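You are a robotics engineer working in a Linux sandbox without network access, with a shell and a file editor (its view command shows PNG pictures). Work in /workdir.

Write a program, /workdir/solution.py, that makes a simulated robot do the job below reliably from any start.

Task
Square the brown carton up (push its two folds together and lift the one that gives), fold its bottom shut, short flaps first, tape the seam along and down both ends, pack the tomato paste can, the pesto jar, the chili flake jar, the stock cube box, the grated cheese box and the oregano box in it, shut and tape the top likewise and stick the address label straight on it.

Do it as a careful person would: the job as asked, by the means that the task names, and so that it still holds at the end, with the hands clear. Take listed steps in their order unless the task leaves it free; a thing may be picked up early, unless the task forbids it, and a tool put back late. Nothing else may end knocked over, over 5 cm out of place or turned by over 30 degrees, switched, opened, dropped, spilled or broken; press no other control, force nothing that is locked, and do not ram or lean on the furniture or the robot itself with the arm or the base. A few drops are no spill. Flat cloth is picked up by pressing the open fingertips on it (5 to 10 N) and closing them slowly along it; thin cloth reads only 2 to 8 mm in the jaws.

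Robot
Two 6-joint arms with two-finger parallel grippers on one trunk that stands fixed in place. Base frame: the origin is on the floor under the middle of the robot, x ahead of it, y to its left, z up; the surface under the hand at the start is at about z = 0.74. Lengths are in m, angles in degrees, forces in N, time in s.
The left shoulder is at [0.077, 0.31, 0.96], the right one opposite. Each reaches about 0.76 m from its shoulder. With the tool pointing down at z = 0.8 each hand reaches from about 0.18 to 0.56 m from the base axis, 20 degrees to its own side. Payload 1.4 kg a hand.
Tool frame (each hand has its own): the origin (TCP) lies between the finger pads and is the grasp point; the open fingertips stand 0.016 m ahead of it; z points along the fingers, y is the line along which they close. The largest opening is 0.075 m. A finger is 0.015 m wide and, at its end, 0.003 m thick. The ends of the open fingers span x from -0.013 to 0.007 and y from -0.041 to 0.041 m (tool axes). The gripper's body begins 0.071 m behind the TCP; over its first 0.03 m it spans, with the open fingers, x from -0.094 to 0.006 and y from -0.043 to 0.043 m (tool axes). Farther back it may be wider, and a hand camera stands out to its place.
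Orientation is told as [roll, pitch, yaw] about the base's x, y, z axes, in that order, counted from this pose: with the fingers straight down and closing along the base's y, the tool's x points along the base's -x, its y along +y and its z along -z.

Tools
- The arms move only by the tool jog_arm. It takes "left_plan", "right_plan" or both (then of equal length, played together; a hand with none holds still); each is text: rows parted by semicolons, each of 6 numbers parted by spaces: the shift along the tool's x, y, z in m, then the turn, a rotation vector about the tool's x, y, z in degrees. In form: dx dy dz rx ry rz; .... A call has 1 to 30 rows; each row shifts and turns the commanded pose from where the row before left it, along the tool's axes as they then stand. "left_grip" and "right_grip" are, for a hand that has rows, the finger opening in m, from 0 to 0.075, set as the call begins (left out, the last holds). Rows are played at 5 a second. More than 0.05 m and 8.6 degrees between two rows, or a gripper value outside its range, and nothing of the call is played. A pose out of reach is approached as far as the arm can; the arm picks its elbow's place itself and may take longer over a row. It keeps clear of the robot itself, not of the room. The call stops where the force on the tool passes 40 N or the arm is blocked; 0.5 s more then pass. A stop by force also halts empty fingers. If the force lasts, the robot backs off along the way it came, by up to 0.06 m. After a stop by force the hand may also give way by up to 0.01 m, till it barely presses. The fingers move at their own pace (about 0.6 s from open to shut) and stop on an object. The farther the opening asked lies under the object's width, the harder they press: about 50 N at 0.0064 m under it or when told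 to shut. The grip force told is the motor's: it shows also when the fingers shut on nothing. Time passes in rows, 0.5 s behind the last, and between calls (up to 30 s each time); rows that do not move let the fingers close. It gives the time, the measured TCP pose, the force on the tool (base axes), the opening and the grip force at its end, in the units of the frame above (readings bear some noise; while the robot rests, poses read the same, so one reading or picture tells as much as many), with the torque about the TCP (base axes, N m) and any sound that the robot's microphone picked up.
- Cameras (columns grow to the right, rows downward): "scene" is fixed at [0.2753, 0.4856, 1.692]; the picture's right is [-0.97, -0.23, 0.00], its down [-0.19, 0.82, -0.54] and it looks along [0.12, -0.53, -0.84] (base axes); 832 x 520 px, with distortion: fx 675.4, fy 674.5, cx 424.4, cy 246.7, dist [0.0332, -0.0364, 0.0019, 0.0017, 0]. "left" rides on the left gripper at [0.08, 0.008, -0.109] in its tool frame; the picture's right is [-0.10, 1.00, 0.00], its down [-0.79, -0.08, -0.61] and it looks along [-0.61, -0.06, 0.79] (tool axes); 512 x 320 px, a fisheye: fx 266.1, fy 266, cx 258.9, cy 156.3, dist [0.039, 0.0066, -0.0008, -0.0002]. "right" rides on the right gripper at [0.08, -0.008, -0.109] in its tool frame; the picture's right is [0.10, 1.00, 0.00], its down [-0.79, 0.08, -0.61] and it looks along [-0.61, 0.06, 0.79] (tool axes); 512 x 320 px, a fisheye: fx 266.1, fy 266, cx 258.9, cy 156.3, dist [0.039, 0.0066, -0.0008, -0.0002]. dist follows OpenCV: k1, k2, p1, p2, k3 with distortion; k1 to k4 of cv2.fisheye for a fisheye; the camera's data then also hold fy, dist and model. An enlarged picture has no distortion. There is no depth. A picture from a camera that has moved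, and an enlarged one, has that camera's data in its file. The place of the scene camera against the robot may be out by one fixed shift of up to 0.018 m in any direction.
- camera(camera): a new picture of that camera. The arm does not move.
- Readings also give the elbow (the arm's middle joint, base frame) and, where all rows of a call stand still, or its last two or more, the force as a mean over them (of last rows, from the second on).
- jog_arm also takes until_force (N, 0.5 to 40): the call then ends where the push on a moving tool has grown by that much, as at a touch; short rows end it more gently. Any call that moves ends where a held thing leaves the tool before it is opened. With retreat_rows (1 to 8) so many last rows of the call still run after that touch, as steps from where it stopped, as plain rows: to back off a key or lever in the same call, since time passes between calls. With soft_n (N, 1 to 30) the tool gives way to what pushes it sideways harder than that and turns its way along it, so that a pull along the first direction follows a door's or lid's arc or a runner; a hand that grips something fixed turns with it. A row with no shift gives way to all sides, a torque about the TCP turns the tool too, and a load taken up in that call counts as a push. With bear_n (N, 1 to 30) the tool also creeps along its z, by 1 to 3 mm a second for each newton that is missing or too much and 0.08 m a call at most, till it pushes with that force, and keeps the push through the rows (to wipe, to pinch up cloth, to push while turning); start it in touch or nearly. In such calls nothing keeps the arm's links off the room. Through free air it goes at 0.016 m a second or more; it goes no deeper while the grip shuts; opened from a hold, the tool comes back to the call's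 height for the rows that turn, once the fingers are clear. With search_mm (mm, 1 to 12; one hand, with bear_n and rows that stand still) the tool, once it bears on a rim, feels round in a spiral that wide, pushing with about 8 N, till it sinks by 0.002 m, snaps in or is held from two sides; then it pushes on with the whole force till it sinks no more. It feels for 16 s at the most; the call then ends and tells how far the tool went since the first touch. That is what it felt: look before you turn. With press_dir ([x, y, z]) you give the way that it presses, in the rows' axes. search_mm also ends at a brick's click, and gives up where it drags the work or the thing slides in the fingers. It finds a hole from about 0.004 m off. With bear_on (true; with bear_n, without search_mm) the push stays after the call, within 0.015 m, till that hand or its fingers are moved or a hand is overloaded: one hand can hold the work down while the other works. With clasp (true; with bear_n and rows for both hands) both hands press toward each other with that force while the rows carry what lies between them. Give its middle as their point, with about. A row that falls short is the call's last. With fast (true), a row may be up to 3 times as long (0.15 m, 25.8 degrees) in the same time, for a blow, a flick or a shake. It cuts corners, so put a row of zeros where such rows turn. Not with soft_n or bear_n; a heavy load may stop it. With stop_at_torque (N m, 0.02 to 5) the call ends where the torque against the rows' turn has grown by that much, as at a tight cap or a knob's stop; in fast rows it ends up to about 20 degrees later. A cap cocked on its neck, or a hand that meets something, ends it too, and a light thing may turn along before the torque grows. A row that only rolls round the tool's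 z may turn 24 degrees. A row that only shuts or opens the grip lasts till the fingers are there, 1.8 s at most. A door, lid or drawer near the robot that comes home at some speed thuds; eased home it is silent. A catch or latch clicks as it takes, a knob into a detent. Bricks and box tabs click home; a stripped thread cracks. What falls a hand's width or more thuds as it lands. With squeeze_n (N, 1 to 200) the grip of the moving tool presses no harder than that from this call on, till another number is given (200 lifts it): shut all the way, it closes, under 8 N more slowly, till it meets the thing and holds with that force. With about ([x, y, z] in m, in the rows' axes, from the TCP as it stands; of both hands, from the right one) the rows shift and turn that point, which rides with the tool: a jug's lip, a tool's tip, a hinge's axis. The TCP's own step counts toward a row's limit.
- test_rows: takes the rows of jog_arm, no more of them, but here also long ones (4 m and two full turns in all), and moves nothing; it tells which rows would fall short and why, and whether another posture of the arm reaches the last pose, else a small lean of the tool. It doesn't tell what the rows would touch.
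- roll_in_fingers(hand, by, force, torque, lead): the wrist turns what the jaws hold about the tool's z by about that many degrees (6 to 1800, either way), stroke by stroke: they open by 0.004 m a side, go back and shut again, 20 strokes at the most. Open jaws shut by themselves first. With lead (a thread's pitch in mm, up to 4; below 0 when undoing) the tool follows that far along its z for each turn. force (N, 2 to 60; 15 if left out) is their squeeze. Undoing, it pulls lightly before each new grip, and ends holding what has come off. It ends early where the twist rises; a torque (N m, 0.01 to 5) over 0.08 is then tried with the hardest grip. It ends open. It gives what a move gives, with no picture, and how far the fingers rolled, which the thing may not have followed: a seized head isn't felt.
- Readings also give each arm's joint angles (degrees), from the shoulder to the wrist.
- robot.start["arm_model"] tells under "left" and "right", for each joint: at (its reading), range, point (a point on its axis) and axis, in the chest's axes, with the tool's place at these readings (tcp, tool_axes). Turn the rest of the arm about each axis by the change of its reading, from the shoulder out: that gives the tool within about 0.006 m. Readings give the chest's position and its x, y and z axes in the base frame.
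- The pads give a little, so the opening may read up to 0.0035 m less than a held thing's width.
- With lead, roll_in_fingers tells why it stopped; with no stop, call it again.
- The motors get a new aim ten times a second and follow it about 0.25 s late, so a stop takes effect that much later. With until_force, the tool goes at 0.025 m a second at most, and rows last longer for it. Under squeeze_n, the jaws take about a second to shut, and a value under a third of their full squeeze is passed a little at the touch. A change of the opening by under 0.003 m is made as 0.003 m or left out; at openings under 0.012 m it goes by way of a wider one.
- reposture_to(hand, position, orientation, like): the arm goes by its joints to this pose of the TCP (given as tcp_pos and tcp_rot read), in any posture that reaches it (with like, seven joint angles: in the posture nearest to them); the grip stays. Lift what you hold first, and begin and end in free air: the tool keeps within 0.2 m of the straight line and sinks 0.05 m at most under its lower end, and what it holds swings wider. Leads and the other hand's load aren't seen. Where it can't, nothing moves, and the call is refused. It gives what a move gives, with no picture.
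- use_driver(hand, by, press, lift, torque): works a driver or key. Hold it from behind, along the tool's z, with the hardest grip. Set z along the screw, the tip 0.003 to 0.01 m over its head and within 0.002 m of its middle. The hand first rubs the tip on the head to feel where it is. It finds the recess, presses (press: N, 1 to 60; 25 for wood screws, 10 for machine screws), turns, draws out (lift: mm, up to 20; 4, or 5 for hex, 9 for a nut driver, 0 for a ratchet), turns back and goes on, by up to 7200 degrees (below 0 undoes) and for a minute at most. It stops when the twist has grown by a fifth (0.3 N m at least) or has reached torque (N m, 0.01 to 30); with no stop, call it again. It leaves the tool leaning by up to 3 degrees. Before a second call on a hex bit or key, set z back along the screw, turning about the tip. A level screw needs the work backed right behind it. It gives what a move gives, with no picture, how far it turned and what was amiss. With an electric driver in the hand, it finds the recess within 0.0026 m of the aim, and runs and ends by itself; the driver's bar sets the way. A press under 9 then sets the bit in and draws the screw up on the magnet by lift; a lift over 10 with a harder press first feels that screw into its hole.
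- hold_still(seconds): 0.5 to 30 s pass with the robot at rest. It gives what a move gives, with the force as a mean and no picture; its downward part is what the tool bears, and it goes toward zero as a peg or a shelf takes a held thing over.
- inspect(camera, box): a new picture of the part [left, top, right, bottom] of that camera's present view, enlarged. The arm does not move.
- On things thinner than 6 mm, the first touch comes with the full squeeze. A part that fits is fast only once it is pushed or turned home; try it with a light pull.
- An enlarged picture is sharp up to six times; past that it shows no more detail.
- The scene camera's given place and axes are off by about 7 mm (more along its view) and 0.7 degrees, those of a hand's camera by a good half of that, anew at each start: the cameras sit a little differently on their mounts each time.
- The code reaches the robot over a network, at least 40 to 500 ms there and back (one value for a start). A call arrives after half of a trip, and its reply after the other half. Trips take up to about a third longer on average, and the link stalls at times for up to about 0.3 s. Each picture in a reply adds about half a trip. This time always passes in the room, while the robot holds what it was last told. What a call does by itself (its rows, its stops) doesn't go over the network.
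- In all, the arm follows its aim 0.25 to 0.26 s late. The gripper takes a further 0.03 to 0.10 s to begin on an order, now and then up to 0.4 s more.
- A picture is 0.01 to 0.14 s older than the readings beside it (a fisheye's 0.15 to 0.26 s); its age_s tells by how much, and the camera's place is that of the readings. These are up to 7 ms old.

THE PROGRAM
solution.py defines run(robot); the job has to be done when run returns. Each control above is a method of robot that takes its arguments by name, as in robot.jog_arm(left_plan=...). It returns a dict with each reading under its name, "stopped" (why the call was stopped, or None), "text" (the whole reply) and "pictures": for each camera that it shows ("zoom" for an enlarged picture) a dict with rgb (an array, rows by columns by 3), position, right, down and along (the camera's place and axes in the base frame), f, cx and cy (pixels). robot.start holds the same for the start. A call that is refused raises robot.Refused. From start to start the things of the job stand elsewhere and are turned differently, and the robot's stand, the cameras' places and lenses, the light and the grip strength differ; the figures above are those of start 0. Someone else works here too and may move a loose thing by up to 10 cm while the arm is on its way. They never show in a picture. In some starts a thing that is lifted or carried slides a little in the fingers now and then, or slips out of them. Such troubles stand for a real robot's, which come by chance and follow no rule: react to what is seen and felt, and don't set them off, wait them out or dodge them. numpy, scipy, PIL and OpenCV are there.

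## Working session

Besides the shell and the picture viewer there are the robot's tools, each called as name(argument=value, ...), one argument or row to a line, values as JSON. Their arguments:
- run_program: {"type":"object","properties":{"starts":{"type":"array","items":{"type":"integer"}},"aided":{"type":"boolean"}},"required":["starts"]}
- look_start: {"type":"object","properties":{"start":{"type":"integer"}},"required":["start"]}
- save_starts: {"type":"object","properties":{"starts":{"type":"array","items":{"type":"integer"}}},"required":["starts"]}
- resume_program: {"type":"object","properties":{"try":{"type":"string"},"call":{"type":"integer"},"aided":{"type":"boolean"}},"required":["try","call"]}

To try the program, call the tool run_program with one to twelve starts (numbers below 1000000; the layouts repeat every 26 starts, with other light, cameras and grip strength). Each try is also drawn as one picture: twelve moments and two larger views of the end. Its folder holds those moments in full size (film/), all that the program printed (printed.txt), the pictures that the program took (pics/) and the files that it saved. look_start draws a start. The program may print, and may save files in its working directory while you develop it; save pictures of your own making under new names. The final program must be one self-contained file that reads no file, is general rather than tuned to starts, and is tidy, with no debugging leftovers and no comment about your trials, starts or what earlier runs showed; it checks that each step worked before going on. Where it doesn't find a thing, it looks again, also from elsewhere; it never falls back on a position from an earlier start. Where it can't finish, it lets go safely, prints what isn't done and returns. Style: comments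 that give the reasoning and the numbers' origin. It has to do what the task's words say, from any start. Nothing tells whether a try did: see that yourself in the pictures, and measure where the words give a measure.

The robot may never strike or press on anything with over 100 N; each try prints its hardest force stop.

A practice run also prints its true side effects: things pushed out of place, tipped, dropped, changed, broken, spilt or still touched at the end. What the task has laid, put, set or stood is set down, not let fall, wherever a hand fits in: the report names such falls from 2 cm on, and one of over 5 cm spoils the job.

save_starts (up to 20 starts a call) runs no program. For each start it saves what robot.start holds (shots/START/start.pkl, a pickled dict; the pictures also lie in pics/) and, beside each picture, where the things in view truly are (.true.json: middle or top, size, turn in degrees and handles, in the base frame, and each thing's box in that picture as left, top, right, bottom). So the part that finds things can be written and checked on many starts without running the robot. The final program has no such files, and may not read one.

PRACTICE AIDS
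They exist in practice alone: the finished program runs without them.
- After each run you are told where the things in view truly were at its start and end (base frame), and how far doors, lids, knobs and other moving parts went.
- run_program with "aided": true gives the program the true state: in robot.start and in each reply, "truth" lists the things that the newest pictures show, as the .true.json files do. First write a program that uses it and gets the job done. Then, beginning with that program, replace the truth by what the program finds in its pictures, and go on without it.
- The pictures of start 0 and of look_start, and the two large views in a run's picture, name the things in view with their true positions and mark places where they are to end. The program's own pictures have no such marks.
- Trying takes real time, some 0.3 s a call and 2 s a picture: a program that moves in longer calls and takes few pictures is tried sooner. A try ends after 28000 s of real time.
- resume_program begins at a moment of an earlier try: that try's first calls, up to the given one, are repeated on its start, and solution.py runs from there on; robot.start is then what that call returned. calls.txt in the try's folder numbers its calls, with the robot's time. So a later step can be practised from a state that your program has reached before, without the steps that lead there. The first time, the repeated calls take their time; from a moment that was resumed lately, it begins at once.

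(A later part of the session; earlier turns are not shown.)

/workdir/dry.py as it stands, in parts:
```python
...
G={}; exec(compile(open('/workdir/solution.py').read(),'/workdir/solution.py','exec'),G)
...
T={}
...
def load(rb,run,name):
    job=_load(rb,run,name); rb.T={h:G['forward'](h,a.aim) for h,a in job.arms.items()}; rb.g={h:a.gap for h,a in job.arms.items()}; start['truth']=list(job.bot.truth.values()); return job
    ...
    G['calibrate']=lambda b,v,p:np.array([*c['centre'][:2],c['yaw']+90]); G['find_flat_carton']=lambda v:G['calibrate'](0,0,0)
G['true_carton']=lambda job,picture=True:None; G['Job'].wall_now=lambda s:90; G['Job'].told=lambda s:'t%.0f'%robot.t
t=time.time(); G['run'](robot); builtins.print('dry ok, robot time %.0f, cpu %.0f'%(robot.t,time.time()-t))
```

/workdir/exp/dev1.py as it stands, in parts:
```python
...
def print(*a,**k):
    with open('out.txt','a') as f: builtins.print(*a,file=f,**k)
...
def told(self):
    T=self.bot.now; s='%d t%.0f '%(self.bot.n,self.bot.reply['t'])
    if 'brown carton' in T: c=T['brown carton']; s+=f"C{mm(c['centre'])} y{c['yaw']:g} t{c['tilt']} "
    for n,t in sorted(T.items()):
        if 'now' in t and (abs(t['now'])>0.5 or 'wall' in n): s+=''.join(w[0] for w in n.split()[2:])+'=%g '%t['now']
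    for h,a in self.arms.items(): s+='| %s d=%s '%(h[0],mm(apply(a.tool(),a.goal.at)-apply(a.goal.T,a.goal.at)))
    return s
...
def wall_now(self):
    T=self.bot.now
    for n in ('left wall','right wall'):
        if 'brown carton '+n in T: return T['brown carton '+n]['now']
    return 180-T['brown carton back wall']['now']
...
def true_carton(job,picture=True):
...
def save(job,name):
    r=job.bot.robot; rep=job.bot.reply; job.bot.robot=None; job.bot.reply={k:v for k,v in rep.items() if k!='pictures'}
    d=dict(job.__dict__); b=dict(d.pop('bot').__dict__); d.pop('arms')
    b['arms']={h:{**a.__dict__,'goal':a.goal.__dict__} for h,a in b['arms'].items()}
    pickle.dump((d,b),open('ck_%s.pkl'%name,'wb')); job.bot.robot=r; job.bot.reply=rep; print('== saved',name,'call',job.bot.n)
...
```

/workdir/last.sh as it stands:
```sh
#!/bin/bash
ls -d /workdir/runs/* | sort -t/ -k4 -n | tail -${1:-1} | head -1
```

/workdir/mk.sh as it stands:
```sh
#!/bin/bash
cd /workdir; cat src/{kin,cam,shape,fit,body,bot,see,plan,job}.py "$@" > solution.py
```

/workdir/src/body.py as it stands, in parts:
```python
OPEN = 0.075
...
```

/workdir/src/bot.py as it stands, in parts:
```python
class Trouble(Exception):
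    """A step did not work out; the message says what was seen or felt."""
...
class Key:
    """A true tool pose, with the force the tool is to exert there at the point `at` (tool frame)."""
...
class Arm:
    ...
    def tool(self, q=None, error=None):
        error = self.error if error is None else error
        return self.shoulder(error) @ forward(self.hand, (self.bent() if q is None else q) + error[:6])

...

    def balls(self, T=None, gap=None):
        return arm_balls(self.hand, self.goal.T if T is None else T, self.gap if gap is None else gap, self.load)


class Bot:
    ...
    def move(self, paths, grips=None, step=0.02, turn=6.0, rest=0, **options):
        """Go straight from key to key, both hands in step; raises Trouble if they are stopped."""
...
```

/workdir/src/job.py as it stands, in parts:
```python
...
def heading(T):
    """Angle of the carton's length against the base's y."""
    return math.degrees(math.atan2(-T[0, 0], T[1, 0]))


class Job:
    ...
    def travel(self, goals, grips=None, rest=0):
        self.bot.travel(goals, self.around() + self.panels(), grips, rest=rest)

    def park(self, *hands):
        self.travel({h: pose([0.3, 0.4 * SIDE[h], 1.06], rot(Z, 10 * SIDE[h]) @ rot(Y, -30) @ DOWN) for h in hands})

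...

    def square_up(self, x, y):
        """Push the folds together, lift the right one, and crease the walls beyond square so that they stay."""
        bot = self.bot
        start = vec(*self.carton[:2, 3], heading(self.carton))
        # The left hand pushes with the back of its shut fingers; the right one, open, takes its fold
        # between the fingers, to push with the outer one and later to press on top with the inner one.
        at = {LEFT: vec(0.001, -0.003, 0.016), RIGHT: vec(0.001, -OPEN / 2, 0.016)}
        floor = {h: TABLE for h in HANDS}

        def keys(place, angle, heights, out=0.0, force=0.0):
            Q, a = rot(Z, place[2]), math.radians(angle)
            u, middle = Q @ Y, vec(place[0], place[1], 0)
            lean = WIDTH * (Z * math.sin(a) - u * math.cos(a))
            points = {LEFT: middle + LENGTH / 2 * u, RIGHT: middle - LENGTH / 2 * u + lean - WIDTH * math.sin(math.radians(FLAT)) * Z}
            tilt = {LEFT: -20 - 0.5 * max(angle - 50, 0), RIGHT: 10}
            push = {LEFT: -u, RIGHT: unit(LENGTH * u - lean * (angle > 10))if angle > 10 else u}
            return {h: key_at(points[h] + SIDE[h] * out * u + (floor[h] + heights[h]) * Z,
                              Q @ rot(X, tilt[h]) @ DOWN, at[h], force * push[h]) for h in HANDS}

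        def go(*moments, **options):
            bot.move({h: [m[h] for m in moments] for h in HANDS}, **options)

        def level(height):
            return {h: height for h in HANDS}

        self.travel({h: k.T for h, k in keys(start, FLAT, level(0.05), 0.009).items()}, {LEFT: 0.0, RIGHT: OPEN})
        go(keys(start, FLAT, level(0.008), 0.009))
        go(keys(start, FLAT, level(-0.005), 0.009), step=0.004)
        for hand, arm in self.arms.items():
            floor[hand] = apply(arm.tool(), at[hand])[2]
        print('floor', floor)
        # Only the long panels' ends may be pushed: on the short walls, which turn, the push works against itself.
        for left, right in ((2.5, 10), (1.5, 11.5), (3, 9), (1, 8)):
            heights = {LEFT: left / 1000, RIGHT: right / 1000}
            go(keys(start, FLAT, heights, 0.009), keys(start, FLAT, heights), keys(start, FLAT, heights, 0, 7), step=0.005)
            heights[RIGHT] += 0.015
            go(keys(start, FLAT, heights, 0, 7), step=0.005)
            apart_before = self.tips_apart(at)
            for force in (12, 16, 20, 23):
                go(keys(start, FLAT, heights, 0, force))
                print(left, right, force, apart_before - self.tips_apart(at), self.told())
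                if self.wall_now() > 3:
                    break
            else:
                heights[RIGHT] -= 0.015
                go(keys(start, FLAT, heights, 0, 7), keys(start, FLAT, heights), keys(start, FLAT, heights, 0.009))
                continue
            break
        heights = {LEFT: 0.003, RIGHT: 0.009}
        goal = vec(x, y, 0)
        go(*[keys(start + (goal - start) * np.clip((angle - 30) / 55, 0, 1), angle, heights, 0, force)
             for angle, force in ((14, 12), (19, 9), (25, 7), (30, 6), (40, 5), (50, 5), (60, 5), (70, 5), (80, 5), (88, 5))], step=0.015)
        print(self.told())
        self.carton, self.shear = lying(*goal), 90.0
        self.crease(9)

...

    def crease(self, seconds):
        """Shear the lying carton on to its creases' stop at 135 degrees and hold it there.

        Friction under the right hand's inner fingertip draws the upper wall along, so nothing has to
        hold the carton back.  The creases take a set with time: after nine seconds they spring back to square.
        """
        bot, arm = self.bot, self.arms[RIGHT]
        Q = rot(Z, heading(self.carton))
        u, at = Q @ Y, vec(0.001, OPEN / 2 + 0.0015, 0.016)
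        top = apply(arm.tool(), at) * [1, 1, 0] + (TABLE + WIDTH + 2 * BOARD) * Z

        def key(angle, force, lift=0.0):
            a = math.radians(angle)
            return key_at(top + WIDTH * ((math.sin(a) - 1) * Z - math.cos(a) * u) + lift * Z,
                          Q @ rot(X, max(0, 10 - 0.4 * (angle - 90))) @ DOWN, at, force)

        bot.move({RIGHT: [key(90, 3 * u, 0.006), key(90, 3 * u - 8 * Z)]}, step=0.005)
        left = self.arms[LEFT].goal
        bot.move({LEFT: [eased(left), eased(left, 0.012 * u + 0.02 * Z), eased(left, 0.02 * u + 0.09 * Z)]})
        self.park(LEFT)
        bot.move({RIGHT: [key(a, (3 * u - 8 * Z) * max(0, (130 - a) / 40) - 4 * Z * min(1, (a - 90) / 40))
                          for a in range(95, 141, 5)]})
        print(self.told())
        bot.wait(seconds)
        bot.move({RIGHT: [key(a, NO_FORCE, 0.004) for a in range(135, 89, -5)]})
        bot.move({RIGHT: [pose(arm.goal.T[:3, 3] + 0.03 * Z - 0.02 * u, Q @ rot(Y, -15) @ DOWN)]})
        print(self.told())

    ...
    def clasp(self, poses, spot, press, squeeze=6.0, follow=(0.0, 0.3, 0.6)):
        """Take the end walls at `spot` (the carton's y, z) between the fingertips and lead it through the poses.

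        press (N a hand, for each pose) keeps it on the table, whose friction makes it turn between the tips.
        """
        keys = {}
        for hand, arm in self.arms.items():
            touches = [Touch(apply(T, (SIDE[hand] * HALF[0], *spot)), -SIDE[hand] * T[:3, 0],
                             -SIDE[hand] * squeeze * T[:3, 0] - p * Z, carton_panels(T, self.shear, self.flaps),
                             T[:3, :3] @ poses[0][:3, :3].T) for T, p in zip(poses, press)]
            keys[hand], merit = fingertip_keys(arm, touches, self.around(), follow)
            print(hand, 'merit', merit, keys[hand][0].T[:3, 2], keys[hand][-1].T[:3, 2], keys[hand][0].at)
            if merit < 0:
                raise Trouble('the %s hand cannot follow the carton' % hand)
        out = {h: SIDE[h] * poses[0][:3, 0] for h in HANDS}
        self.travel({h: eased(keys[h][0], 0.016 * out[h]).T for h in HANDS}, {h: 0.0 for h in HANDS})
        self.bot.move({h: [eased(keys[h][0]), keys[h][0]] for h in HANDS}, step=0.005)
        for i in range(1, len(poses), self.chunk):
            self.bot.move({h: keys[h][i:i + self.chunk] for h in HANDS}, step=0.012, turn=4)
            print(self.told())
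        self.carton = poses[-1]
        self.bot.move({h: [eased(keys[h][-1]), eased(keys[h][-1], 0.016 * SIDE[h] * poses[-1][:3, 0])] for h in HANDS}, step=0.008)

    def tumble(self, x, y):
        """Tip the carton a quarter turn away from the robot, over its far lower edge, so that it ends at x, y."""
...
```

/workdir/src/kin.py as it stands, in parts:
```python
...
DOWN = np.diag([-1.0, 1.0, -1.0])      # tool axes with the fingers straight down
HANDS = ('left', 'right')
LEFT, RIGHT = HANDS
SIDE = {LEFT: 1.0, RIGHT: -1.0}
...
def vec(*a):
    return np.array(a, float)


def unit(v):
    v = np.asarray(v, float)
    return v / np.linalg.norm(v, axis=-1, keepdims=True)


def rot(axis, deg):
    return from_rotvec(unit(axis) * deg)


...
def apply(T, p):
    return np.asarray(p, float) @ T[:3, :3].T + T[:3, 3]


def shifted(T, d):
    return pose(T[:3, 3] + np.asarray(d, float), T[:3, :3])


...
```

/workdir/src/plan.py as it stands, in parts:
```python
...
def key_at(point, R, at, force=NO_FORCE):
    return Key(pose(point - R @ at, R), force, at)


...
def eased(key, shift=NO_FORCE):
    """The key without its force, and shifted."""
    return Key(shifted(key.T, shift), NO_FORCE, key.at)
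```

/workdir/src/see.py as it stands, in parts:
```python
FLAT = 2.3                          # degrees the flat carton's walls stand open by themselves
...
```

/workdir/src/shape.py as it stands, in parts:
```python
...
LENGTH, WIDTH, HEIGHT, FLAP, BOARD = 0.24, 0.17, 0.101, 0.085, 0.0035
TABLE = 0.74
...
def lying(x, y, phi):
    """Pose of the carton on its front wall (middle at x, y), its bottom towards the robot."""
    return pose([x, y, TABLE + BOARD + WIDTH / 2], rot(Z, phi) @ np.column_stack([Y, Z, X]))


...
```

View /workdir/tmp/m.png

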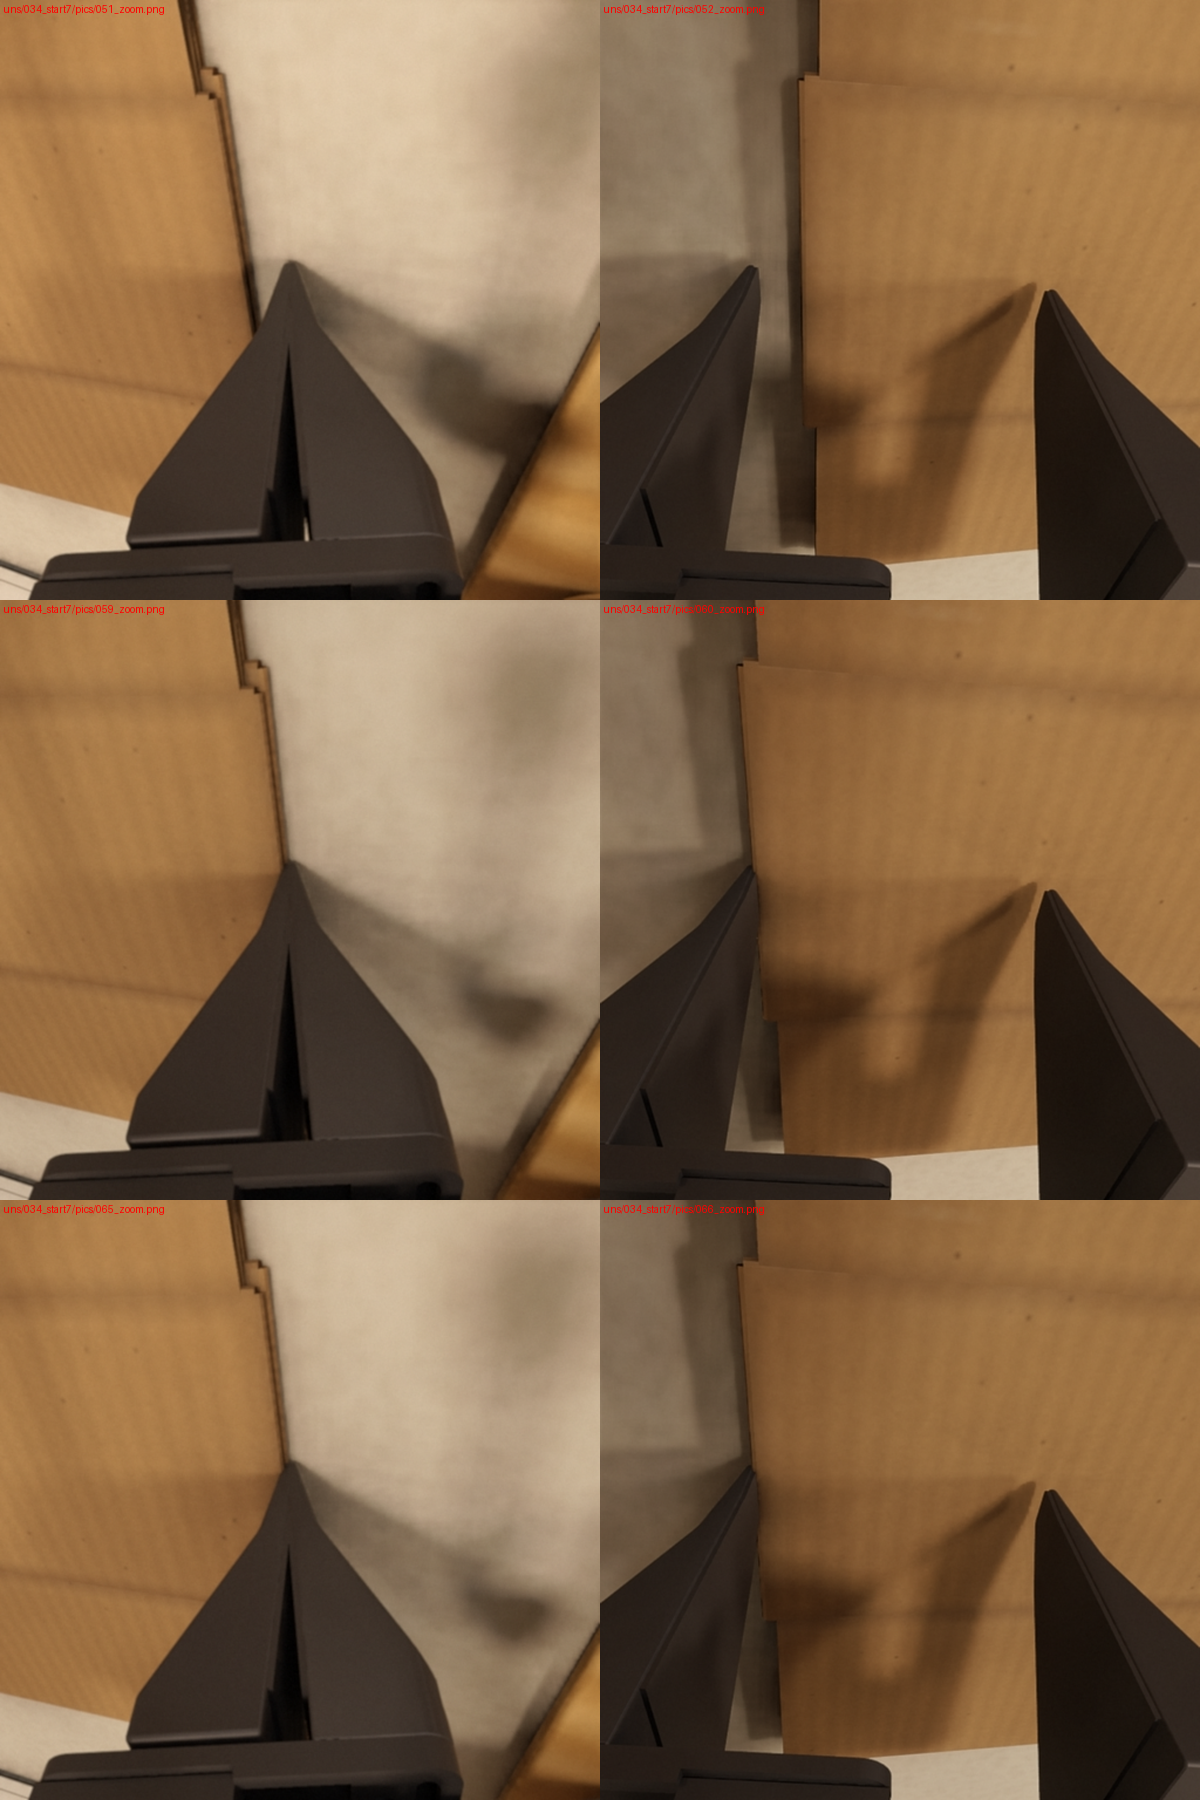

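```bash
cd /workdir; python3 - <<'E'
s=open('src/job.py').read()
a=s.index("    def square_up("); b=s.index("    def crease(")
new='''    def square_up(self, x, y):
        """Push the folds together, lift the right one, and crease the walls beyond square so that they stay."""
        bot = self.bot
        start = vec(*self.carton[:2, 3], heading(self.carton))
        # The left hand pushes with the back of its shut fingers; the right one, open, takes its fold
        # between the fingers, to push with the outer one and later to press on top with the inner one.
        at = {LEFT: vec(0.001, -0.003, 0.016), RIGHT: vec(0.001, -OPEN / 2, 0.016)}
        floor, felt = {h: TABLE for h in HANDS}, {h: 0.0 for h in HANDS}

        def keys(place, angle, heights, out=0.0, force=0.0):
            Q, a = rot(Z, place[2]), math.radians(angle)
            u, middle = Q @ Y, vec(place[0], place[1], 0)
            lean = WIDTH * (Z * math.sin(a) - u * math.cos(a))
            points = {LEFT: middle + LENGTH / 2 * u, RIGHT: middle - LENGTH / 2 * u + lean - WIDTH * math.sin(math.radians(FLAT)) * Z}
            tilt = {LEFT: -20 - 0.5 * max(angle - 50, 0), RIGHT: 10}
            push = {LEFT: -u, RIGHT: unit(LENGTH * u - lean) if angle > 10 else u}
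            return {h: key_at(points[h] + (SIDE[h] * out + felt[h]) * u + (floor[h] + heights[h]) * Z,
                              Q @ rot(X, tilt[h]) @ DOWN, at[h], force * push[h]) for h in HANDS}

        def go(*moments, **options):
            bot.move({h: [m[h] for m in moments] for h in HANDS}, **options)

        def level(height):
            return {h: height for h in HANDS}

        def tip(hand):
            return apply(self.arms[hand].tool(), at[hand])

        self.travel({h: k.T for h, k in keys(start, FLAT, level(0.05), 0.009).items()}, {LEFT: 0.0, RIGHT: OPEN})
        go(keys(start, FLAT, level(0.008), 0.009))
        go(keys(start, FLAT, level(-0.005), 0.009), step=0.004)
        floor.update({h: tip(h)[2] for h in HANDS})
        print('floor', floor)
        # The push has to go through the two creases, 3.5 and 10 mm up, or it holds the walls shut.
        for left, right, most in ((2, 10, 17), (1, 11.5, 21), (2.5, 8.5, 21), (1, 10, 25)):
            heights = {LEFT: left / 1000, RIGHT: right / 1000}
            # Force without contact would swing the soft wrists up and over the folds, so touch them first.
            go(keys(start, FLAT, heights, 0.009), keys(start, FLAT, heights, -0.01), step=0.004)
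            for hand, key in keys(start, FLAT, heights).items():
                felt[hand] += (tip(hand) - apply(key.T, key.at)) @ key.T[:3, 1]
            go(keys(start, FLAT, heights, 0, 7))
            span = np.linalg.norm(tip(LEFT) - tip(RIGHT))
            print(felt, span, self.told())
            rise = [keys(start, angle, heights, 0, force) for angle, force in
                    ((7.4, 7), (7.4, most), (10, most), (14, most - 3), (19, 11), (25, 8), (30, 7))]
            for k in rise:
                go(k, step=0.005)
                print(span - np.linalg.norm(tip(LEFT) - tip(RIGHT)), self.told())
            # At 30 degrees the folds are 13.5 mm nearer each other.
            if span - np.linalg.norm(tip(LEFT) - tip(RIGHT)) > 0.007:
                break
            go(keys(start, FLAT, heights, 0, 7), keys(start, FLAT, heights), keys(start, FLAT, heights, 0.009), step=0.01)
        else:
            raise Trouble('neither fold gives')
        goal = vec(x, y, 0)
        go(*[keys(start + (goal - start) * np.clip((angle - 30) / 55, 0, 1), angle, heights, 0, 5)
             for angle in (40, 50, 60, 70, 80, 88)], step=0.015)
        print(self.told())
        self.carton, self.shear = lying(*goal), 90.0
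        self.crease(9)

'''
open('src/job.py','w').write(s[:a]+new+s[b:])
E
cat > exp/f1.py <<'E'
def run(robot):
    job=load(robot,'033_start7','survey')
    c=job.carton[:3,3]; gy=job.things['goods board'][0][1,3]
    job.square_up(c[0],gy-0.1-0.12-0.075); true_carton(job); save(job,'square')
    job.tumble(c[0]+0.02,job.carton[1,3]); job.park(LEFT,RIGHT); true_carton(job); save(job,'up')
E
sed -i "s/^G\['true_carton'\]=/G['DRY']=True; G['true_carton']=/" dry.py
./mk.sh exp/dev1.py exp/f1.py; python3 dry.py 7
```

```text
dry ok, robot time 53, cpu 2
```

resume_program(
  try="runs/033_start7",
  call=28,
  aided=true,
)

```text
start 7: the program ran to its end; ended at 130 s after 31 calls; force stops 0; side effects: none; picture: runs/035_start7/film.png
truly, at the start (base frame, m): brown carton middle [0.451, -0.115, 0.742], turned -85.0 degrees; tomato paste can middle [0.545, 0.136, 0.78], turned 83.0 degrees; brown carton inside top [0.407, -0.119, 0.828], turned -85.0 degrees; pesto jar middle [0.447, 0.14, 0.782], turned 88.0 degrees; chili flake jar middle [0.349, 0.143, 0.784], turned 93.0 degrees; stock cube box middle [0.548, 0.236, 0.764], turned 87.0 degrees; grated cheese box middle [0.45, 0.24, 0.778], turned 92.0 degrees; oregano box middle [0.352, 0.243, 0.774], turned 86.0 degrees; address label middle [0.608, -0.493, 0.815], turned -89.0 degrees; brown carton front bottom flap middle [0.357, -0.123, 0.742], turned to 0.0 degrees (shut 90.0, open 0.0); brown carton left bottom flap middle [0.358, -0.088, 0.749], turned to 0.0 degrees (shut 90.0, open 0.0); brown carton back bottom flap middle [0.373, -0.293, 0.752], turned to 0.0 degrees (shut 90.0, open 0.0); brown carton left wall middle [0.448, -0.08, 0.749], turned to 2.0 degrees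 (shut 90.0, open 0.0); brown carton back wall middle [0.467, -0.284, 0.752], turned to 178.0 degrees (shut 90.0, open 0.0); brown carton left top flap middle [0.537, -0.072, 0.749], turned to 0.0 degrees (shut 90.0, open 0.0); brown carton front top flap middle [0.544, -0.106, 0.742], turned to 0.0 degrees (shut 90.0, open 0.0)
truly, at the end (base frame, m): brown carton middle [0.456, -0.138, 0.742], turned -86.0 degrees; tomato paste can middle [0.545, 0.138, 0.78], turned 83.0 degrees; brown carton inside top [0.411, -0.141, 0.828], turned -86.0 degrees; pesto jar middle [0.446, 0.141, 0.782], turned 88.0 degrees; chili flake jar middle [0.349, 0.143, 0.784], turned 93.0 degrees; stock cube box middle [0.548, 0.236, 0.764], turned 87.0 degrees; grated cheese box middle [0.45, 0.24, 0.778], turned 92.0 degrees; oregano box middle [0.352, 0.243, 0.774], turned 86.0 degrees; address label middle [0.608, -0.493, 0.815], turned -89.0 degrees; brown carton back bottom flap middle [0.375, -0.314, 0.752], turned to 0.0 degrees (shut 90.0, open 0.0); red tape gun middle [0.402, -0.629, 0.778], turned 90.0 degrees; brown carton back wall middle [0.468, -0.307, 0.752], turned to 178.0 degrees (shut 90.0, open 0.0); packing board middle [0.403, -0.628, 0.744], turned -90.0 degrees; goods board middle [0.448, 0.19, 0.744], turned 88.0 degrees; brown carton front bottom flap middle [0.362, -0.145, 0.742], turned to 0.0 degrees (shut 90.0, open 0.0); brown carton back top flap middle [0.562, -0.3, 0.752], turned to 0.0 degrees (shut 90.0, open 0.0)
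truly, parts that move: brown carton front bottom flap turns from 90 (shut) to 0 (open) degrees: 0 at the start, 0 to 0 on the way, 0 at the end; brown carton left bottom flap turns from 90 (shut) to 0 (open) degrees: 0 at the start, 0 to 0 on the way, 0 at the end; brown carton back bottom flap turns from 90 (shut) to 0 (open) degrees: 0 at the start, 0 to 0 on the way, 0 at the end; brown carton left wall turns from 90 (shut) to 0 (open) degrees: 2 at the start, 2 to 2 on the way, 2 at the end; brown carton back wall turns from 90 (shut) to 0 (open) degrees: 178 at the start, 178 to 178 on the way, 178 at the end; brown carton left top flap turns from 90 (shut) to 0 (open) degrees: 0 at the start, 0 to 0 on the way, 0 at the end; brown carton front top flap turns from 90 (shut) to 0 (open) degrees: 0 at the start, 0 to 0 on the way, 0 at the end; brown carton back top flap turns from 90 (shut) to 0 (open) degrees: 0 at the start, 0 to 0 on the way, 0 at the end
```

```bash
cd /workdir; R=$(./last.sh); cat $R/out.txt; tail -3 $R/printed.txt
```

```text
floor {'left': np.float64(0.7420335185256315), 'right': np.float64(0.7439235599373518)}
{'left': np.float64(-0.004354202139002927), 'right': np.float64(0.002810168773375656)} 0.35761281248472515 33 t66 C455,-136,745 y-86 t2 bw=178 lw=2 | l d=7,-19,10 | r d=-7,25,1 
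0.004645054109528313 34 t68 C456,-138,742 y-86 t0 bw=178 lw=2 | l d=10,-22,12 | r d=-9,25,0 
0.07942812653266529 35 t69 C456,-138,742 y-86 t0 bw=178 lw=2 | l d=22,-58,36 | r d=-21,63,8 
0.08101901555852986 36 t70 C456,-138,742 y-86 t0 bw=178 lw=2 | l d=22,-58,35 | r d=-22,64,6 
0.06562193485428391 37 t72 C456,-138,742 y-86 t0 bw=178 lw=2 | l d=20,-50,30 | r d=-17,54,3 
0.046097418738554274 38 t73 C456,-138,742 y-86 t0 bw=178 lw=2 | l d=16,-40,22 | r d=-12,42,0 
0.02763688714671042 39 t74 C456,-138,742 y-86 t0 bw=178 lw=2 | l d=12,-30,15 | r d=-9,30,-2 
0.022769593984232395 40 t76 C456,-138,742 y-86 t0 bw=178 lw=2 | l d=9,-26,13 | r d=-7,26,-2 
41 t80 C456,-138,742 y-86 t0 bw=178 lw=2 | l d=3,-11,11 | r d=4,15,-1 
45 t90 C456,-138,742 y-86 t0 bw=178 lw=2 | l d=0,1,1 | r d=3,-4,-5 
48 t104 C456,-138,742 y-86 t0 bw=178 lw=2 | l d=0,1,1 | r d=0,-1,-2 
true carton 456,-138,829 phi 4.2 moved 3,-33,1 [-0.1  0.   4.2] res 0.0008 49 t104 C456,-138,742 y-86 t0 bw=178 lw=2 | l d=0,1,1 | r d=0,-1,-2 
== saved square call 49
left merit 2.0 [ 0.215 -0.74  -0.637] [ 0.215 -0.74  -0.637] [ 0.007 -0.003  0.016]
right merit 2.0 [ 0.535  0.691 -0.485] [ 0.266  0.674 -0.689] [-0.005  0.003  0.016]
52 t113 C456,-138,742 y-86 t0 bw=178 lw=2 | l d=0,-9,11 | r d=-8,16,5 
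53 t116 C456,-138,742 y-86 t0 bw=178 lw=2 | l d=0,-8,12 | r d=-8,15,5 
54 t118 C456,-138,742 y-86 t0 bw=178 lw=2 | l d=-1,-6,7 | r d=-10,13,3 
55 t120 C456,-138,742 y-86 t0 bw=178 lw=2 | l d=-2,-6,6 | r d=-9,13,5 
56 t122 C456,-138,742 y-86 t0 bw=178 lw=2 | l d=-3,-8,8 | r d=-6,14,6 
true carton 455,-137,829 phi 4.4 moved -17,0,-47 [  3.3 -90.    3.6] res 0.0010 59 t129 C456,-138,742 y-86 t0 bw=178 | l d=0,1,1 | r d=0,0,0 
== saved up call 59
```

```bash
cd /workdir; cat > exp/f2.py <<'E'
def run(robot):
    job=load(robot,'033_start7','survey'); bot=job.bot; self=job
    at = {LEFT: vec(0.001, -0.003, 0.016), RIGHT: vec(0.001, -OPEN / 2, 0.016)}
    floor = {LEFT: 0.742, RIGHT: 0.7437}
    S={}
    def where():
        c=bot.truth['brown carton']; Q=rot(Z,c['yaw']+90); u=Q@Y; middle=vec(*c['centre'][:2],0)
        S.update(Q=Q,u=u,pts={LEFT:middle+LENGTH/2*u,RIGHT:middle-(LENGTH/2+WIDTH)*u})
    def keys(heights, out=0.0, force=0.0):
        tilt = {LEFT: -20, RIGHT: 10}
        return {h: key_at(S['pts'][h] + SIDE[h] * out * S['u'] + (floor[h] + heights[h]) * Z, S['Q'] @ rot(X, tilt[h]) @ DOWN, at[h], -force * SIDE[h]*S['u']) for h in HANDS}
    def tips(): return [(S['Q'].T@(apply(job.arms[h].tool(),at[h])-S['pts'][h]-floor[h]*Z)*1000).round(1) for h in HANDS]
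    def go(*moments, say='', **options):
        bot.move({h: [m[h] for m in moments] for h in HANDS}, **options)
        if say: print(say,job.told().split('|')[0], *tips())
    level=lambda z:{h:z for h in HANDS}
    where()
    self.travel({h: k.T for h, k in keys(level(0.05), 0.009).items()}, {LEFT: 0.0, RIGHT: OPEN})
    for hl,hr in ((0.5,5),(0.5,7),(0.5,8.5),(0.5,10),(0.5,11.5),(2,8.5)):
        print('---',hl,hr); where()
        H={LEFT:hl/1000,RIGHT:hr/1000}
        go(keys(level(0.02),0.009),keys(level(0.0),0.009),keys(H,0.009))
        go(keys(H,-0.008),step=0.004,say='touch')
        go(*[keys(H,-0.008,f) for f in (1,2,3,4,5,6)],say='6N')
        if tips()[0][1]<-12 or tips()[1][1]>12: 
            go(keys(H,-0.008,0),keys(level(0.03),0),keys(level(0.03),0.009)); continue
        H2={**H,RIGHT:H[RIGHT]+0.015}
        go(keys(H2,-0.008,6),step=0.005,say='lift')
        for f in (9,12,15,18,21):
            go(keys(H2,-0.008,f-1.5),keys(H2,-0.008,f),say='%dN'%f)
            if job.wall_now()>3 or tips()[0][1]<-15 or tips()[1][1]>15: break
        go(keys(H2,-0.008,6),keys(H,-0.008,3),keys(H,0,0),keys(H,0.009),keys(level(0.03),0.009),say='end')
E
./mk.sh exp/dev1.py exp/f2.py; python3 dry.py 7
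```

```text
dry ok, robot time 39, cpu 0
```

resume_program(
  try="runs/033_start7",
  call=28,
  aided=true,
)

```text
start 7: the program ran to its end; ended at 109 s after 32 calls; force stops 0; side effects: none; picture: runs/036_start7/film.png
truly, at the start (base frame, m): brown carton middle [0.451, -0.115, 0.742], turned -85.0 degrees; tomato paste can middle [0.545, 0.136, 0.78], turned 83.0 degrees; brown carton inside top [0.407, -0.119, 0.828], turned -85.0 degrees; pesto jar middle [0.447, 0.14, 0.782], turned 88.0 degrees; chili flake jar middle [0.349, 0.143, 0.784], turned 93.0 degrees; stock cube box middle [0.548, 0.236, 0.764], turned 87.0 degrees; grated cheese box middle [0.45, 0.24, 0.778], turned 92.0 degrees; oregano box middle [0.352, 0.243, 0.774], turned 86.0 degrees; address label middle [0.608, -0.493, 0.815], turned -89.0 degrees; brown carton front bottom flap middle [0.357, -0.123, 0.742], turned to 0.0 degrees (shut 90.0, open 0.0); brown carton left bottom flap middle [0.358, -0.088, 0.749], turned to 0.0 degrees (shut 90.0, open 0.0); brown carton back bottom flap middle [0.373, -0.293, 0.752], turned to 0.0 degrees (shut 90.0, open 0.0); brown carton left wall middle [0.448, -0.08, 0.749], turned to 2.0 degrees (shut 90.0, open 0.0); brown carton back wall middle [0.467, -0.284, 0.752], turned to 178.0 degrees (shut 90.0, open 0.0); brown carton left top flap middle [0.537, -0.072, 0.749], turned to 0.0 degrees (shut 90.0, open 0.0); brown carton front top flap middle [0.544, -0.106, 0.742], turned to 0.0 degrees (shut 90.0, open 0.0)
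truly, at the end (base frame, m): brown carton middle [0.456, -0.156, 0.742], turned -85.0 degrees; tomato paste can middle [0.545, 0.136, 0.78], turned 83.0 degrees; brown carton inside top [0.412, -0.16, 0.828], turned -85.0 degrees; pesto jar middle [0.447, 0.14, 0.782], turned 88.0 degrees; chili flake jar middle [0.349, 0.143, 0.784], turned 93.0 degrees; stock cube box middle [0.548, 0.236, 0.764], turned 87.0 degrees; grated cheese box middle [0.45, 0.24, 0.778], turned 92.0 degrees; oregano box middle [0.352, 0.243, 0.774], turned 86.0 degrees; address label middle [0.608, -0.493, 0.815], turned -89.0 degrees; brown carton back wall middle [0.47, -0.325, 0.752], turned to 178.0 degrees (shut 90.0, open 0.0); brown carton left wall middle [0.453, -0.121, 0.749], turned to 2.0 degrees (shut 90.0, open 0.0); brown carton right bottom flap middle [0.384, -0.368, 0.745], turned to -0.0 degrees (shut 90.0, open 0.0); brown carton left top flap middle [0.543, -0.113, 0.749], turned to 0.0 degrees (shut 90.0, open 0.0); brown carton back top flap middle [0.564, -0.317, 0.752], turned to 0.0 degrees (shut 90.0, open 0.0); brown carton back bottom flap middle [0.377, -0.333, 0.752], turned to 0.0 degrees (shut 90.0, open 0.0); brown carton left bottom flap middle [0.364, -0.128, 0.749], turned to 0.0 degrees (shut 90.0, open 0.0)
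truly, parts that move: brown carton front bottom flap turns from 90 (shut) to 0 (open) degrees: 0 at the start, 0 to 0 on the way, 0 at the end; brown carton left bottom flap turns from 90 (shut) to 0 (open) degrees: 0 at the start, 0 to 0 on the way, 0 at the end; brown carton back bottom flap turns from 90 (shut) to 0 (open) degrees: 0 at the start, 0 to 0 on the way, 0 at the end; brown carton left wall turns from 90 (shut) to 0 (open) degrees: 2 at the start, 2 to 7.5 on the way, 2 at the end; brown carton back wall turns from 90 (shut) to 0 (open) degrees: 178 at the start, 172.5 to 178 on the way, 178 at the end; brown carton left top flap turns from 90 (shut) to 0 (open) degrees: 0 at the start, 0 to 0 on the way, 0 at the end; brown carton front top flap turns from 90 (shut) to 0 (open) degrees: 0 at the start, 0 to 0 on the way, 0 at the end; brown carton back top flap turns from 90 (shut) to 0 (open) degrees: 0 at the start, 0 to 0 on the way, 0 at the end
```

```bash
cd /workdir; R=$(./last.sh); cat $R/out.txt; tail -3 $R/printed.txt
```

```text
--- 0.5 5
touch 31 t63 C451,-115,742 y-85 t0 bw=178 lw=2  [ 0.5 -3.4  0.8] [0.3 2.9 3.7]
6N 32 t64 C452,-115,742 y-85 t0 bw=178 lw=2  [ 0.1 -4.  -0.3] [1.3 3.3 5.7]
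lift 33 t66 C451,-115,746 y-85 t2 bw=178 lw=2  [ 0.1 -4.  -0.7] [-0.1  3.5 18. ]
9N 34 t67 C452,-116,742 y-85 t0 bw=173 lw=7  [ 0.9 -4.6 -0.8] [-0.   4.  19.9]
end 35 t69 C452,-115,742 y-85 t0 bw=178 lw=2  [-0.1  9.4 28.9] [ -0.4 -10.6  28.7]
--- 0.5 7
touch 37 t72 C452,-115,742 y-85 t0 bw=178 lw=2  [-0.3 -3.8  0.3] [0.4 2.6 6.8]
6N 38 t74 C453,-115,742 y-84 t0 bw=178 lw=2  [-0.8 -4.1 -0.8] [2.2 2.9 6.7]
lift 39 t75 C452,-115,746 y-85 t2 bw=178 lw=2  [-1.  -4.1 -0.9] [ 0.3  3.3 20.2]
9N 40 t76 C453,-116,743 y-85 t1 bw=174.5 lw=5.5  [-0.1 -4.6 -1.1] [ 0.2  3.8 21.7]
end 41 t78 C453,-116,742 y-85 t0 bw=178 lw=2  [-0.8  8.5 27.4] [ -1.4 -10.2  27.7]
--- 0.5 8.5
touch 43 t82 C453,-116,742 y-85 t0 bw=178 lw=2  [-0.7 -3.6 -0.6] [0.  2.4 7.6]
6N 44 t83 C454,-116,742 y-84 t0 bw=178 lw=2  [-0.4 -4.  -1.3] [2.1 3.  9.5]
lift 45 t85 C453,-116,746 y-85 t2 bw=178 lw=2  [-0.5 -3.9 -1.2] [ 0.6  3.4 22.9]
9N 46 t86 C453,-116,747 y-85 t2 bw=178 lw=2  [-0.5 -4.2 -0.8] [ 0.5  3.7 24.3]
12N 47 t87 C454,-117,742 y-85 t0 bw=172.5 lw=7.5  [ 0.9 -4.9 -1.8] [-0.5  4.2 24.6]
end 48 t89 C455,-117,742 y-85 t0 bw=178 lw=2  [-0.9  8.9 26.9] [-1.4 -9.7 28.2]
--- 0.5 10
touch 50 t92 C455,-118,742 y-85 t0 bw=178 lw=2  [ 0.  -4.2 -0.4] [0.7 4.7 9.3]
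6N 51 t94 C460,-142,744 y-86 t1 bw=178 lw=2  [  6.5 -29.1   8.3] [-4.2 31.4 10.4]
--- 0.5 11.5
touch 54 t99 C460,-145,742 y-86 t0 bw=178 lw=2  [ 0.6 -7.1 -0.7] [ 1.7  0.8 14.2]
6N 55 t101 C459,-154,742 y-86 t0 bw=178 lw=2  [  1.2 -16.2   2.2] [-5.5 32.7 12.2]
--- 2 8.5
touch 58 t105 C458,-155,742 y-86 t0 bw=178 lw=2  [-0.1 -4.4  0. ] [ 3.1 -2.9 13.3]
6N 59 t107 C457,-156,742 y-85 t0 bw=178 lw=2  [-3.2 -4.8 -1. ] [ 0.5 13.7 14.4]
```

```bash
cd /workdir; python3 - <<'E'
s=open('src/job.py').read()
s=s.replace("""        # The push has to go through the two creases, 3.5 and 10 mm up, or it holds the walls shut.
        for left, right, most in ((2, 10, 17), (1, 11.5, 21), (2.5, 8.5, 21), (1, 10, 25)):
            heights = {LEFT: left / 1000, RIGHT: right / 1000}
""","""        # The right fold stands 7 to 14 mm over the table; a fingertip higher than 9 mm slips over it.
        for right, most in ((5.5, 15), (4, 19), (7, 22)):
            heights = {LEFT: 0.0005, RIGHT: right / 1000}
""")
s=s.replace("""            go(keys(start, FLAT, heights, 0, 7))
            span""","""            go(*[keys(start, FLAT, heights, -0.008 * (1 - force / 8), force) for force in (2, 4, 6, 8)])
            span""")
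s=s.replace("((7.4, 7), (7.4, most), (10, most), (14, most - 3), (19, 11), (25, 8), (30, 7))]","((7.4, 8), (7.4, most), (10, most), (14, most - 3), (19, 10), (25, 8), (30, 7))]")
open('src/job.py','w').write(s)
E
./mk.sh exp/dev1.py exp/f1.py; python3 dry.py 7
```

```text
Traceback (most recent call last):
  File "/workdir/dry.py", line 40, in <module>
    t=time.time(); G['run'](robot); builtins.print('dry ok, robot time %.0f, cpu %.0f'%(robot.t,time.time()-t))
                   ~~~~~~~~^^^^^^^
  File "/workdir/solution.py", line 1221, in run
    job.square_up(c[0],gy-0.1-0.12-0.075); true_carton(job); save(job,'square')
    ~~~~~~~~~~~~~^^^^^^^^^^^^^^^^^^^^^^^^
  File "/workdir/solution.py", line 1074, in square_up
    raise Trouble('neither fold gives')
Trouble: neither fold gives
```

```bash
cd /workdir; python3 - <<'E'
s=open('dry.py').read()
s=s.replace("t=time.time(); G['run']","_tool=G['Arm'].tool\nG['Arm'].tool=lambda a,q=None,error=None: a.goal.T if q is None and hasattr(a,'goal') else _tool(a,q,error)\nt=time.time(); G['run']")
open('dry.py','w').write(s)
E
python3 dry.py 7
```

```text
dry ok, robot time 53, cpu 2
```

resume_program(
  try="runs/033_start7",
  call=28,
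  aided=true,
)

```text
start 7: the program ran to its end; ended at 130 s after 31 calls; force stops 0; side effects: none; picture: runs/037_start7/film.png
truly, at the start (base frame, m): brown carton middle [0.451, -0.115, 0.742], turned -85.0 degrees; tomato paste can middle [0.545, 0.136, 0.78], turned 83.0 degrees; brown carton inside top [0.407, -0.119, 0.828], turned -85.0 degrees; pesto jar middle [0.447, 0.14, 0.782], turned 88.0 degrees; chili flake jar middle [0.349, 0.143, 0.784], turned 93.0 degrees; stock cube box middle [0.548, 0.236, 0.764], turned 87.0 degrees; grated cheese box middle [0.45, 0.24, 0.778], turned 92.0 degrees; oregano box middle [0.352, 0.243, 0.774], turned 86.0 degrees; address label middle [0.608, -0.493, 0.815], turned -89.0 degrees; brown carton front bottom flap middle [0.357, -0.123, 0.742], turned to 0.0 degrees (shut 90.0, open 0.0); brown carton left bottom flap middle [0.358, -0.088, 0.749], turned to 0.0 degrees (shut 90.0, open 0.0); brown carton back bottom flap middle [0.373, -0.293, 0.752], turned to 0.0 degrees (shut 90.0, open 0.0); brown carton left wall middle [0.448, -0.08, 0.749], turned to 2.0 degrees (shut 90.0, open 0.0); brown carton back wall middle [0.467, -0.284, 0.752], turned to 178.0 degrees (shut 90.0, open 0.0); brown carton left top flap middle [0.537, -0.072, 0.749], turned to 0.0 degrees (shut 90.0, open 0.0); brown carton front top flap middle [0.544, -0.106, 0.742], turned to 0.0 degrees (shut 90.0, open 0.0)
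truly, at the end (base frame, m): brown carton middle [0.453, -0.107, 0.742], turned -89.0 degrees; tomato paste can middle [0.545, 0.137, 0.78], turned 83.0 degrees; brown carton inside top [0.409, -0.108, 0.828], turned -89.0 degrees; pesto jar middle [0.446, 0.142, 0.782], turned 88.0 degrees; chili flake jar middle [0.349, 0.143, 0.784], turned 93.0 degrees; stock cube box middle [0.548, 0.236, 0.764], turned 87.0 degrees; grated cheese box middle [0.45, 0.24, 0.778], turned 92.0 degrees; oregano box middle [0.352, 0.243, 0.774], turned 86.0 degrees; address label middle [0.608, -0.493, 0.815], turned -89.0 degrees; brown carton right bottom flap middle [0.366, -0.226, 0.828], turned to -0.0 degrees (shut 90.0, open 0.0); brown carton right wall middle [0.455, -0.225, 0.829], turned to 92.8 degrees (shut 90.0, open 0.0); brown carton back bottom flap middle [0.359, -0.1, 0.915], turned to 0.0 degrees (shut 90.0, open 0.0); red tape gun middle [0.402, -0.629, 0.778], turned 90.0 degrees; brown carton back wall middle [0.453, -0.099, 0.915], turned to 87.2 degrees (shut 90.0, open 0.0); brown carton right top flap middle [0.545, -0.223, 0.828], turned to -0.0 degrees (shut 90.0, open 0.0); packing board middle [0.403, -0.628, 0.744], turned -90.0 degrees
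truly, parts that move: brown carton front bottom flap turns from 90 (shut) to 0 (open) degrees: 0 at the start, 0 to 0.3 on the way, 0.3 at the end; brown carton left bottom flap turns from 90 (shut) to 0 (open) degrees: 0 at the start, 0 to 0 on the way, 0 at the end; brown carton back bottom flap turns from 90 (shut) to 0 (open) degrees: 0 at the start, 0 to 0 on the way, 0 at the end; brown carton left wall turns from 90 (shut) to 0 (open) degrees: 2 at the start, 2 to 135 on the way, 95.7 at the end; brown carton back wall turns from 90 (shut) to 0 (open) degrees: 178 at the start, 45 to 178 on the way, 87.2 at the end; brown carton left top flap turns from 90 (shut) to 0 (open) degrees: 0 at the start, 0 to 0 on the way, 0 at the end; brown carton front top flap turns from 90 (shut) to 0 (open) degrees: 0 at the start, 0 to 0.1 on the way, 0.1 at the end; brown carton back top flap turns from 90 (shut) to 0 (open) degrees: 0 at the start, 0 to 1 on the way, 1 at the end
```

```bash
cd /workdir; R=$(./last.sh); cat $R/out.txt; tail -3 $R/printed.txt; cp $R/film.png tmp/film.png
```

```text
floor {'left': np.float64(0.7420523092095738), 'right': np.float64(0.7438744180837982)}
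{'left': np.float64(-0.004571456857010419), 'right': np.float64(0.0027959651647494325)} 0.4028653016322763 33 t66 C452,-117,742 y-85 t0 bw=178 lw=2 | l d=2,-1,2 | r d=0,-1,0 
0.0004996175831195049 34 t68 C453,-117,746 y-85 t2 bw=178 lw=2 | l d=2,-1,2 | r d=1,-2,-3 
0.001662668644357379 35 t69 C455,-118,742 y-86 t0 bw=172.9 lw=7.1 | l d=4,-1,1 | r d=0,-1,1 
0.0019214749295266564 36 t70 C454,-118,742 y-86 t0 bw=170.4 lw=9.6 | l d=4,-1,1 | r d=-1,-2,0 
0.003076156109643735 37 t71 C454,-118,742 y-86 t0 bw=166.8 lw=13.2 | l d=4,-1,1 | r d=0,-2,-2 
0.004784847125801128 38 t73 C452,-117,742 y-85 t0 bw=162.3 lw=17.7 | l d=4,-1,1 | r d=1,-2,-4 
0.008048665937258725 39 t74 C451,-117,742 y-85 t0 bw=156.2 lw=23.8 | l d=4,0,0 | r d=0,-2,-3 
0.011863343023577999 40 t75 C451,-117,742 y-85 t0 bw=151.3 lw=28.7 | l d=3,0,0 | r d=0,-3,-3 
41 t80 C454,-114,745 y-87 t2 bw=84.4 lw=95.6 | l d=2,-6,5 | r d=9,8,1 
45 t89 C455,-113,744 y-87 t1 bw=45 lw=135 | l d=1,0,2 | r d=-2,-13,11 
48 t103 C454,-111,742 y-87 t0 bw=93.9 lw=86.1 | l d=1,0,2 | r d=0,0,-2 
true carton 454,-111,829 phi 2.8 moved 2,-6,0 [0.1 0.  2.8] res 0.0011 49 t103 C454,-111,742 y-87 t0 bw=93.9 lw=86.1 | l d=1,0,2 | r d=0,0,-2 
== saved square call 49
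left merit 2.0 [ 0.215 -0.74  -0.637] [ 0.215 -0.74  -0.637] [ 0.007 -0.003  0.016]
right merit 0.8301977539475376 [ 0.207  0.934 -0.29 ] [ 0.207  0.934 -0.29 ] [0.007 0.003 0.016]
52 t116 C454,-107,742 y-89 t0 bw=90.3 lw=89.7 | l d=-1,-8,11 | r d=-1,3,0 
53 t118 C454,-107,742 y-89 t0 bw=90.3 lw=89.7 | l d=0,-8,12 | r d=-1,2,0 
54 t120 C454,-107,742 y-89 t0 bw=90.3 lw=89.7 | l d=-2,-6,6 | r d=-4,1,-7 
55 t123 C454,-107,742 y-89 t0 bw=90.3 lw=89.7 | l d=-3,-6,6 | r d=-4,2,-7 
56 t125 C454,-107,743 y-89 t1 bw=91.6 lw=88.4 | l d=-5,-11,16 | r d=-2,3,-5 
true carton 453,-107,828 phi 1.1 moved -20,4,-47 [  0.8 -90.1   0.7] res 0.0009 59 t130 C453,-107,742 y-89 t0 bw=87.2 | l d=1,1,1 | r d=0,0,-2 
== saved up call 59
```

```bash
cd /workdir; python3 - <<'E'
s=open('src/job.py').read()
old=s[s.index("        self.bot.move({h: [eased(keys[h][0]), keys[h][0]] for h in HANDS}, step=0.005)"):s.index("        for i in range(1, len(poses), self.chunk):")]
new='''        # The walls lean by some millimetres, so close in till the two tips together lag behind their aims.
        for depth in np.arange(0.0, 0.035, 0.005):
            self.bot.move({h: [eased(keys[h][0], -depth * out[h])] for h in HANDS}, step=0.005)
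            felt = {h: self.arms[h].miss(keys[h][0]) @ out[h] for h in HANDS}
            if sum(felt.values()) + 2 * depth > 0.007:
                break
        else:
            raise Trouble('the fingertips met no carton')
        print('felt', felt)
        keys = {h: [Key(shifted(k.T, felt[h] * SIDE[h] * T[:3, 0]), k.force, k.at) for k, T in zip(keys[h], poses)] for h in HANDS}
        self.bot.move({h: keys[h][:1] for h in HANDS})
'''
s=s.replace(old,new)
open('src/job.py','w').write(s)
s=open('src/bot.py').read()
s=s.replace('''    def balls(self, T=None''','''    def miss(self, key=None):
        """Where the tool's point is, counted from where the key wants it."""
        key = key or self.goal
        return apply(self.tool(), key.at) - apply(key.T, key.at)

    def balls(self, T=None''')
open('src/bot.py','w').write(s)
s=open('dry.py').read()
s=s.replace("t=time.time(); G['run']","G['Arm'].miss=lambda a,key=None: np.zeros(3)\nt=time.time(); G['run']")
open('dry.py','w').write(s)
E
cat > exp/f1.py <<'E'
def run(robot):
    job=load(robot,'037_start7','square'); c=job.carton[:3,3]
    job.tumble(c[0]+0.02,job.carton[1,3]); job.park(LEFT,RIGHT); true_carton(job); save(job,'up')
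E
./mk.sh exp/dev1.py exp/f1.py; python3 dry.py 7
```

```text
dry ok, robot time 23, cpu 2
```

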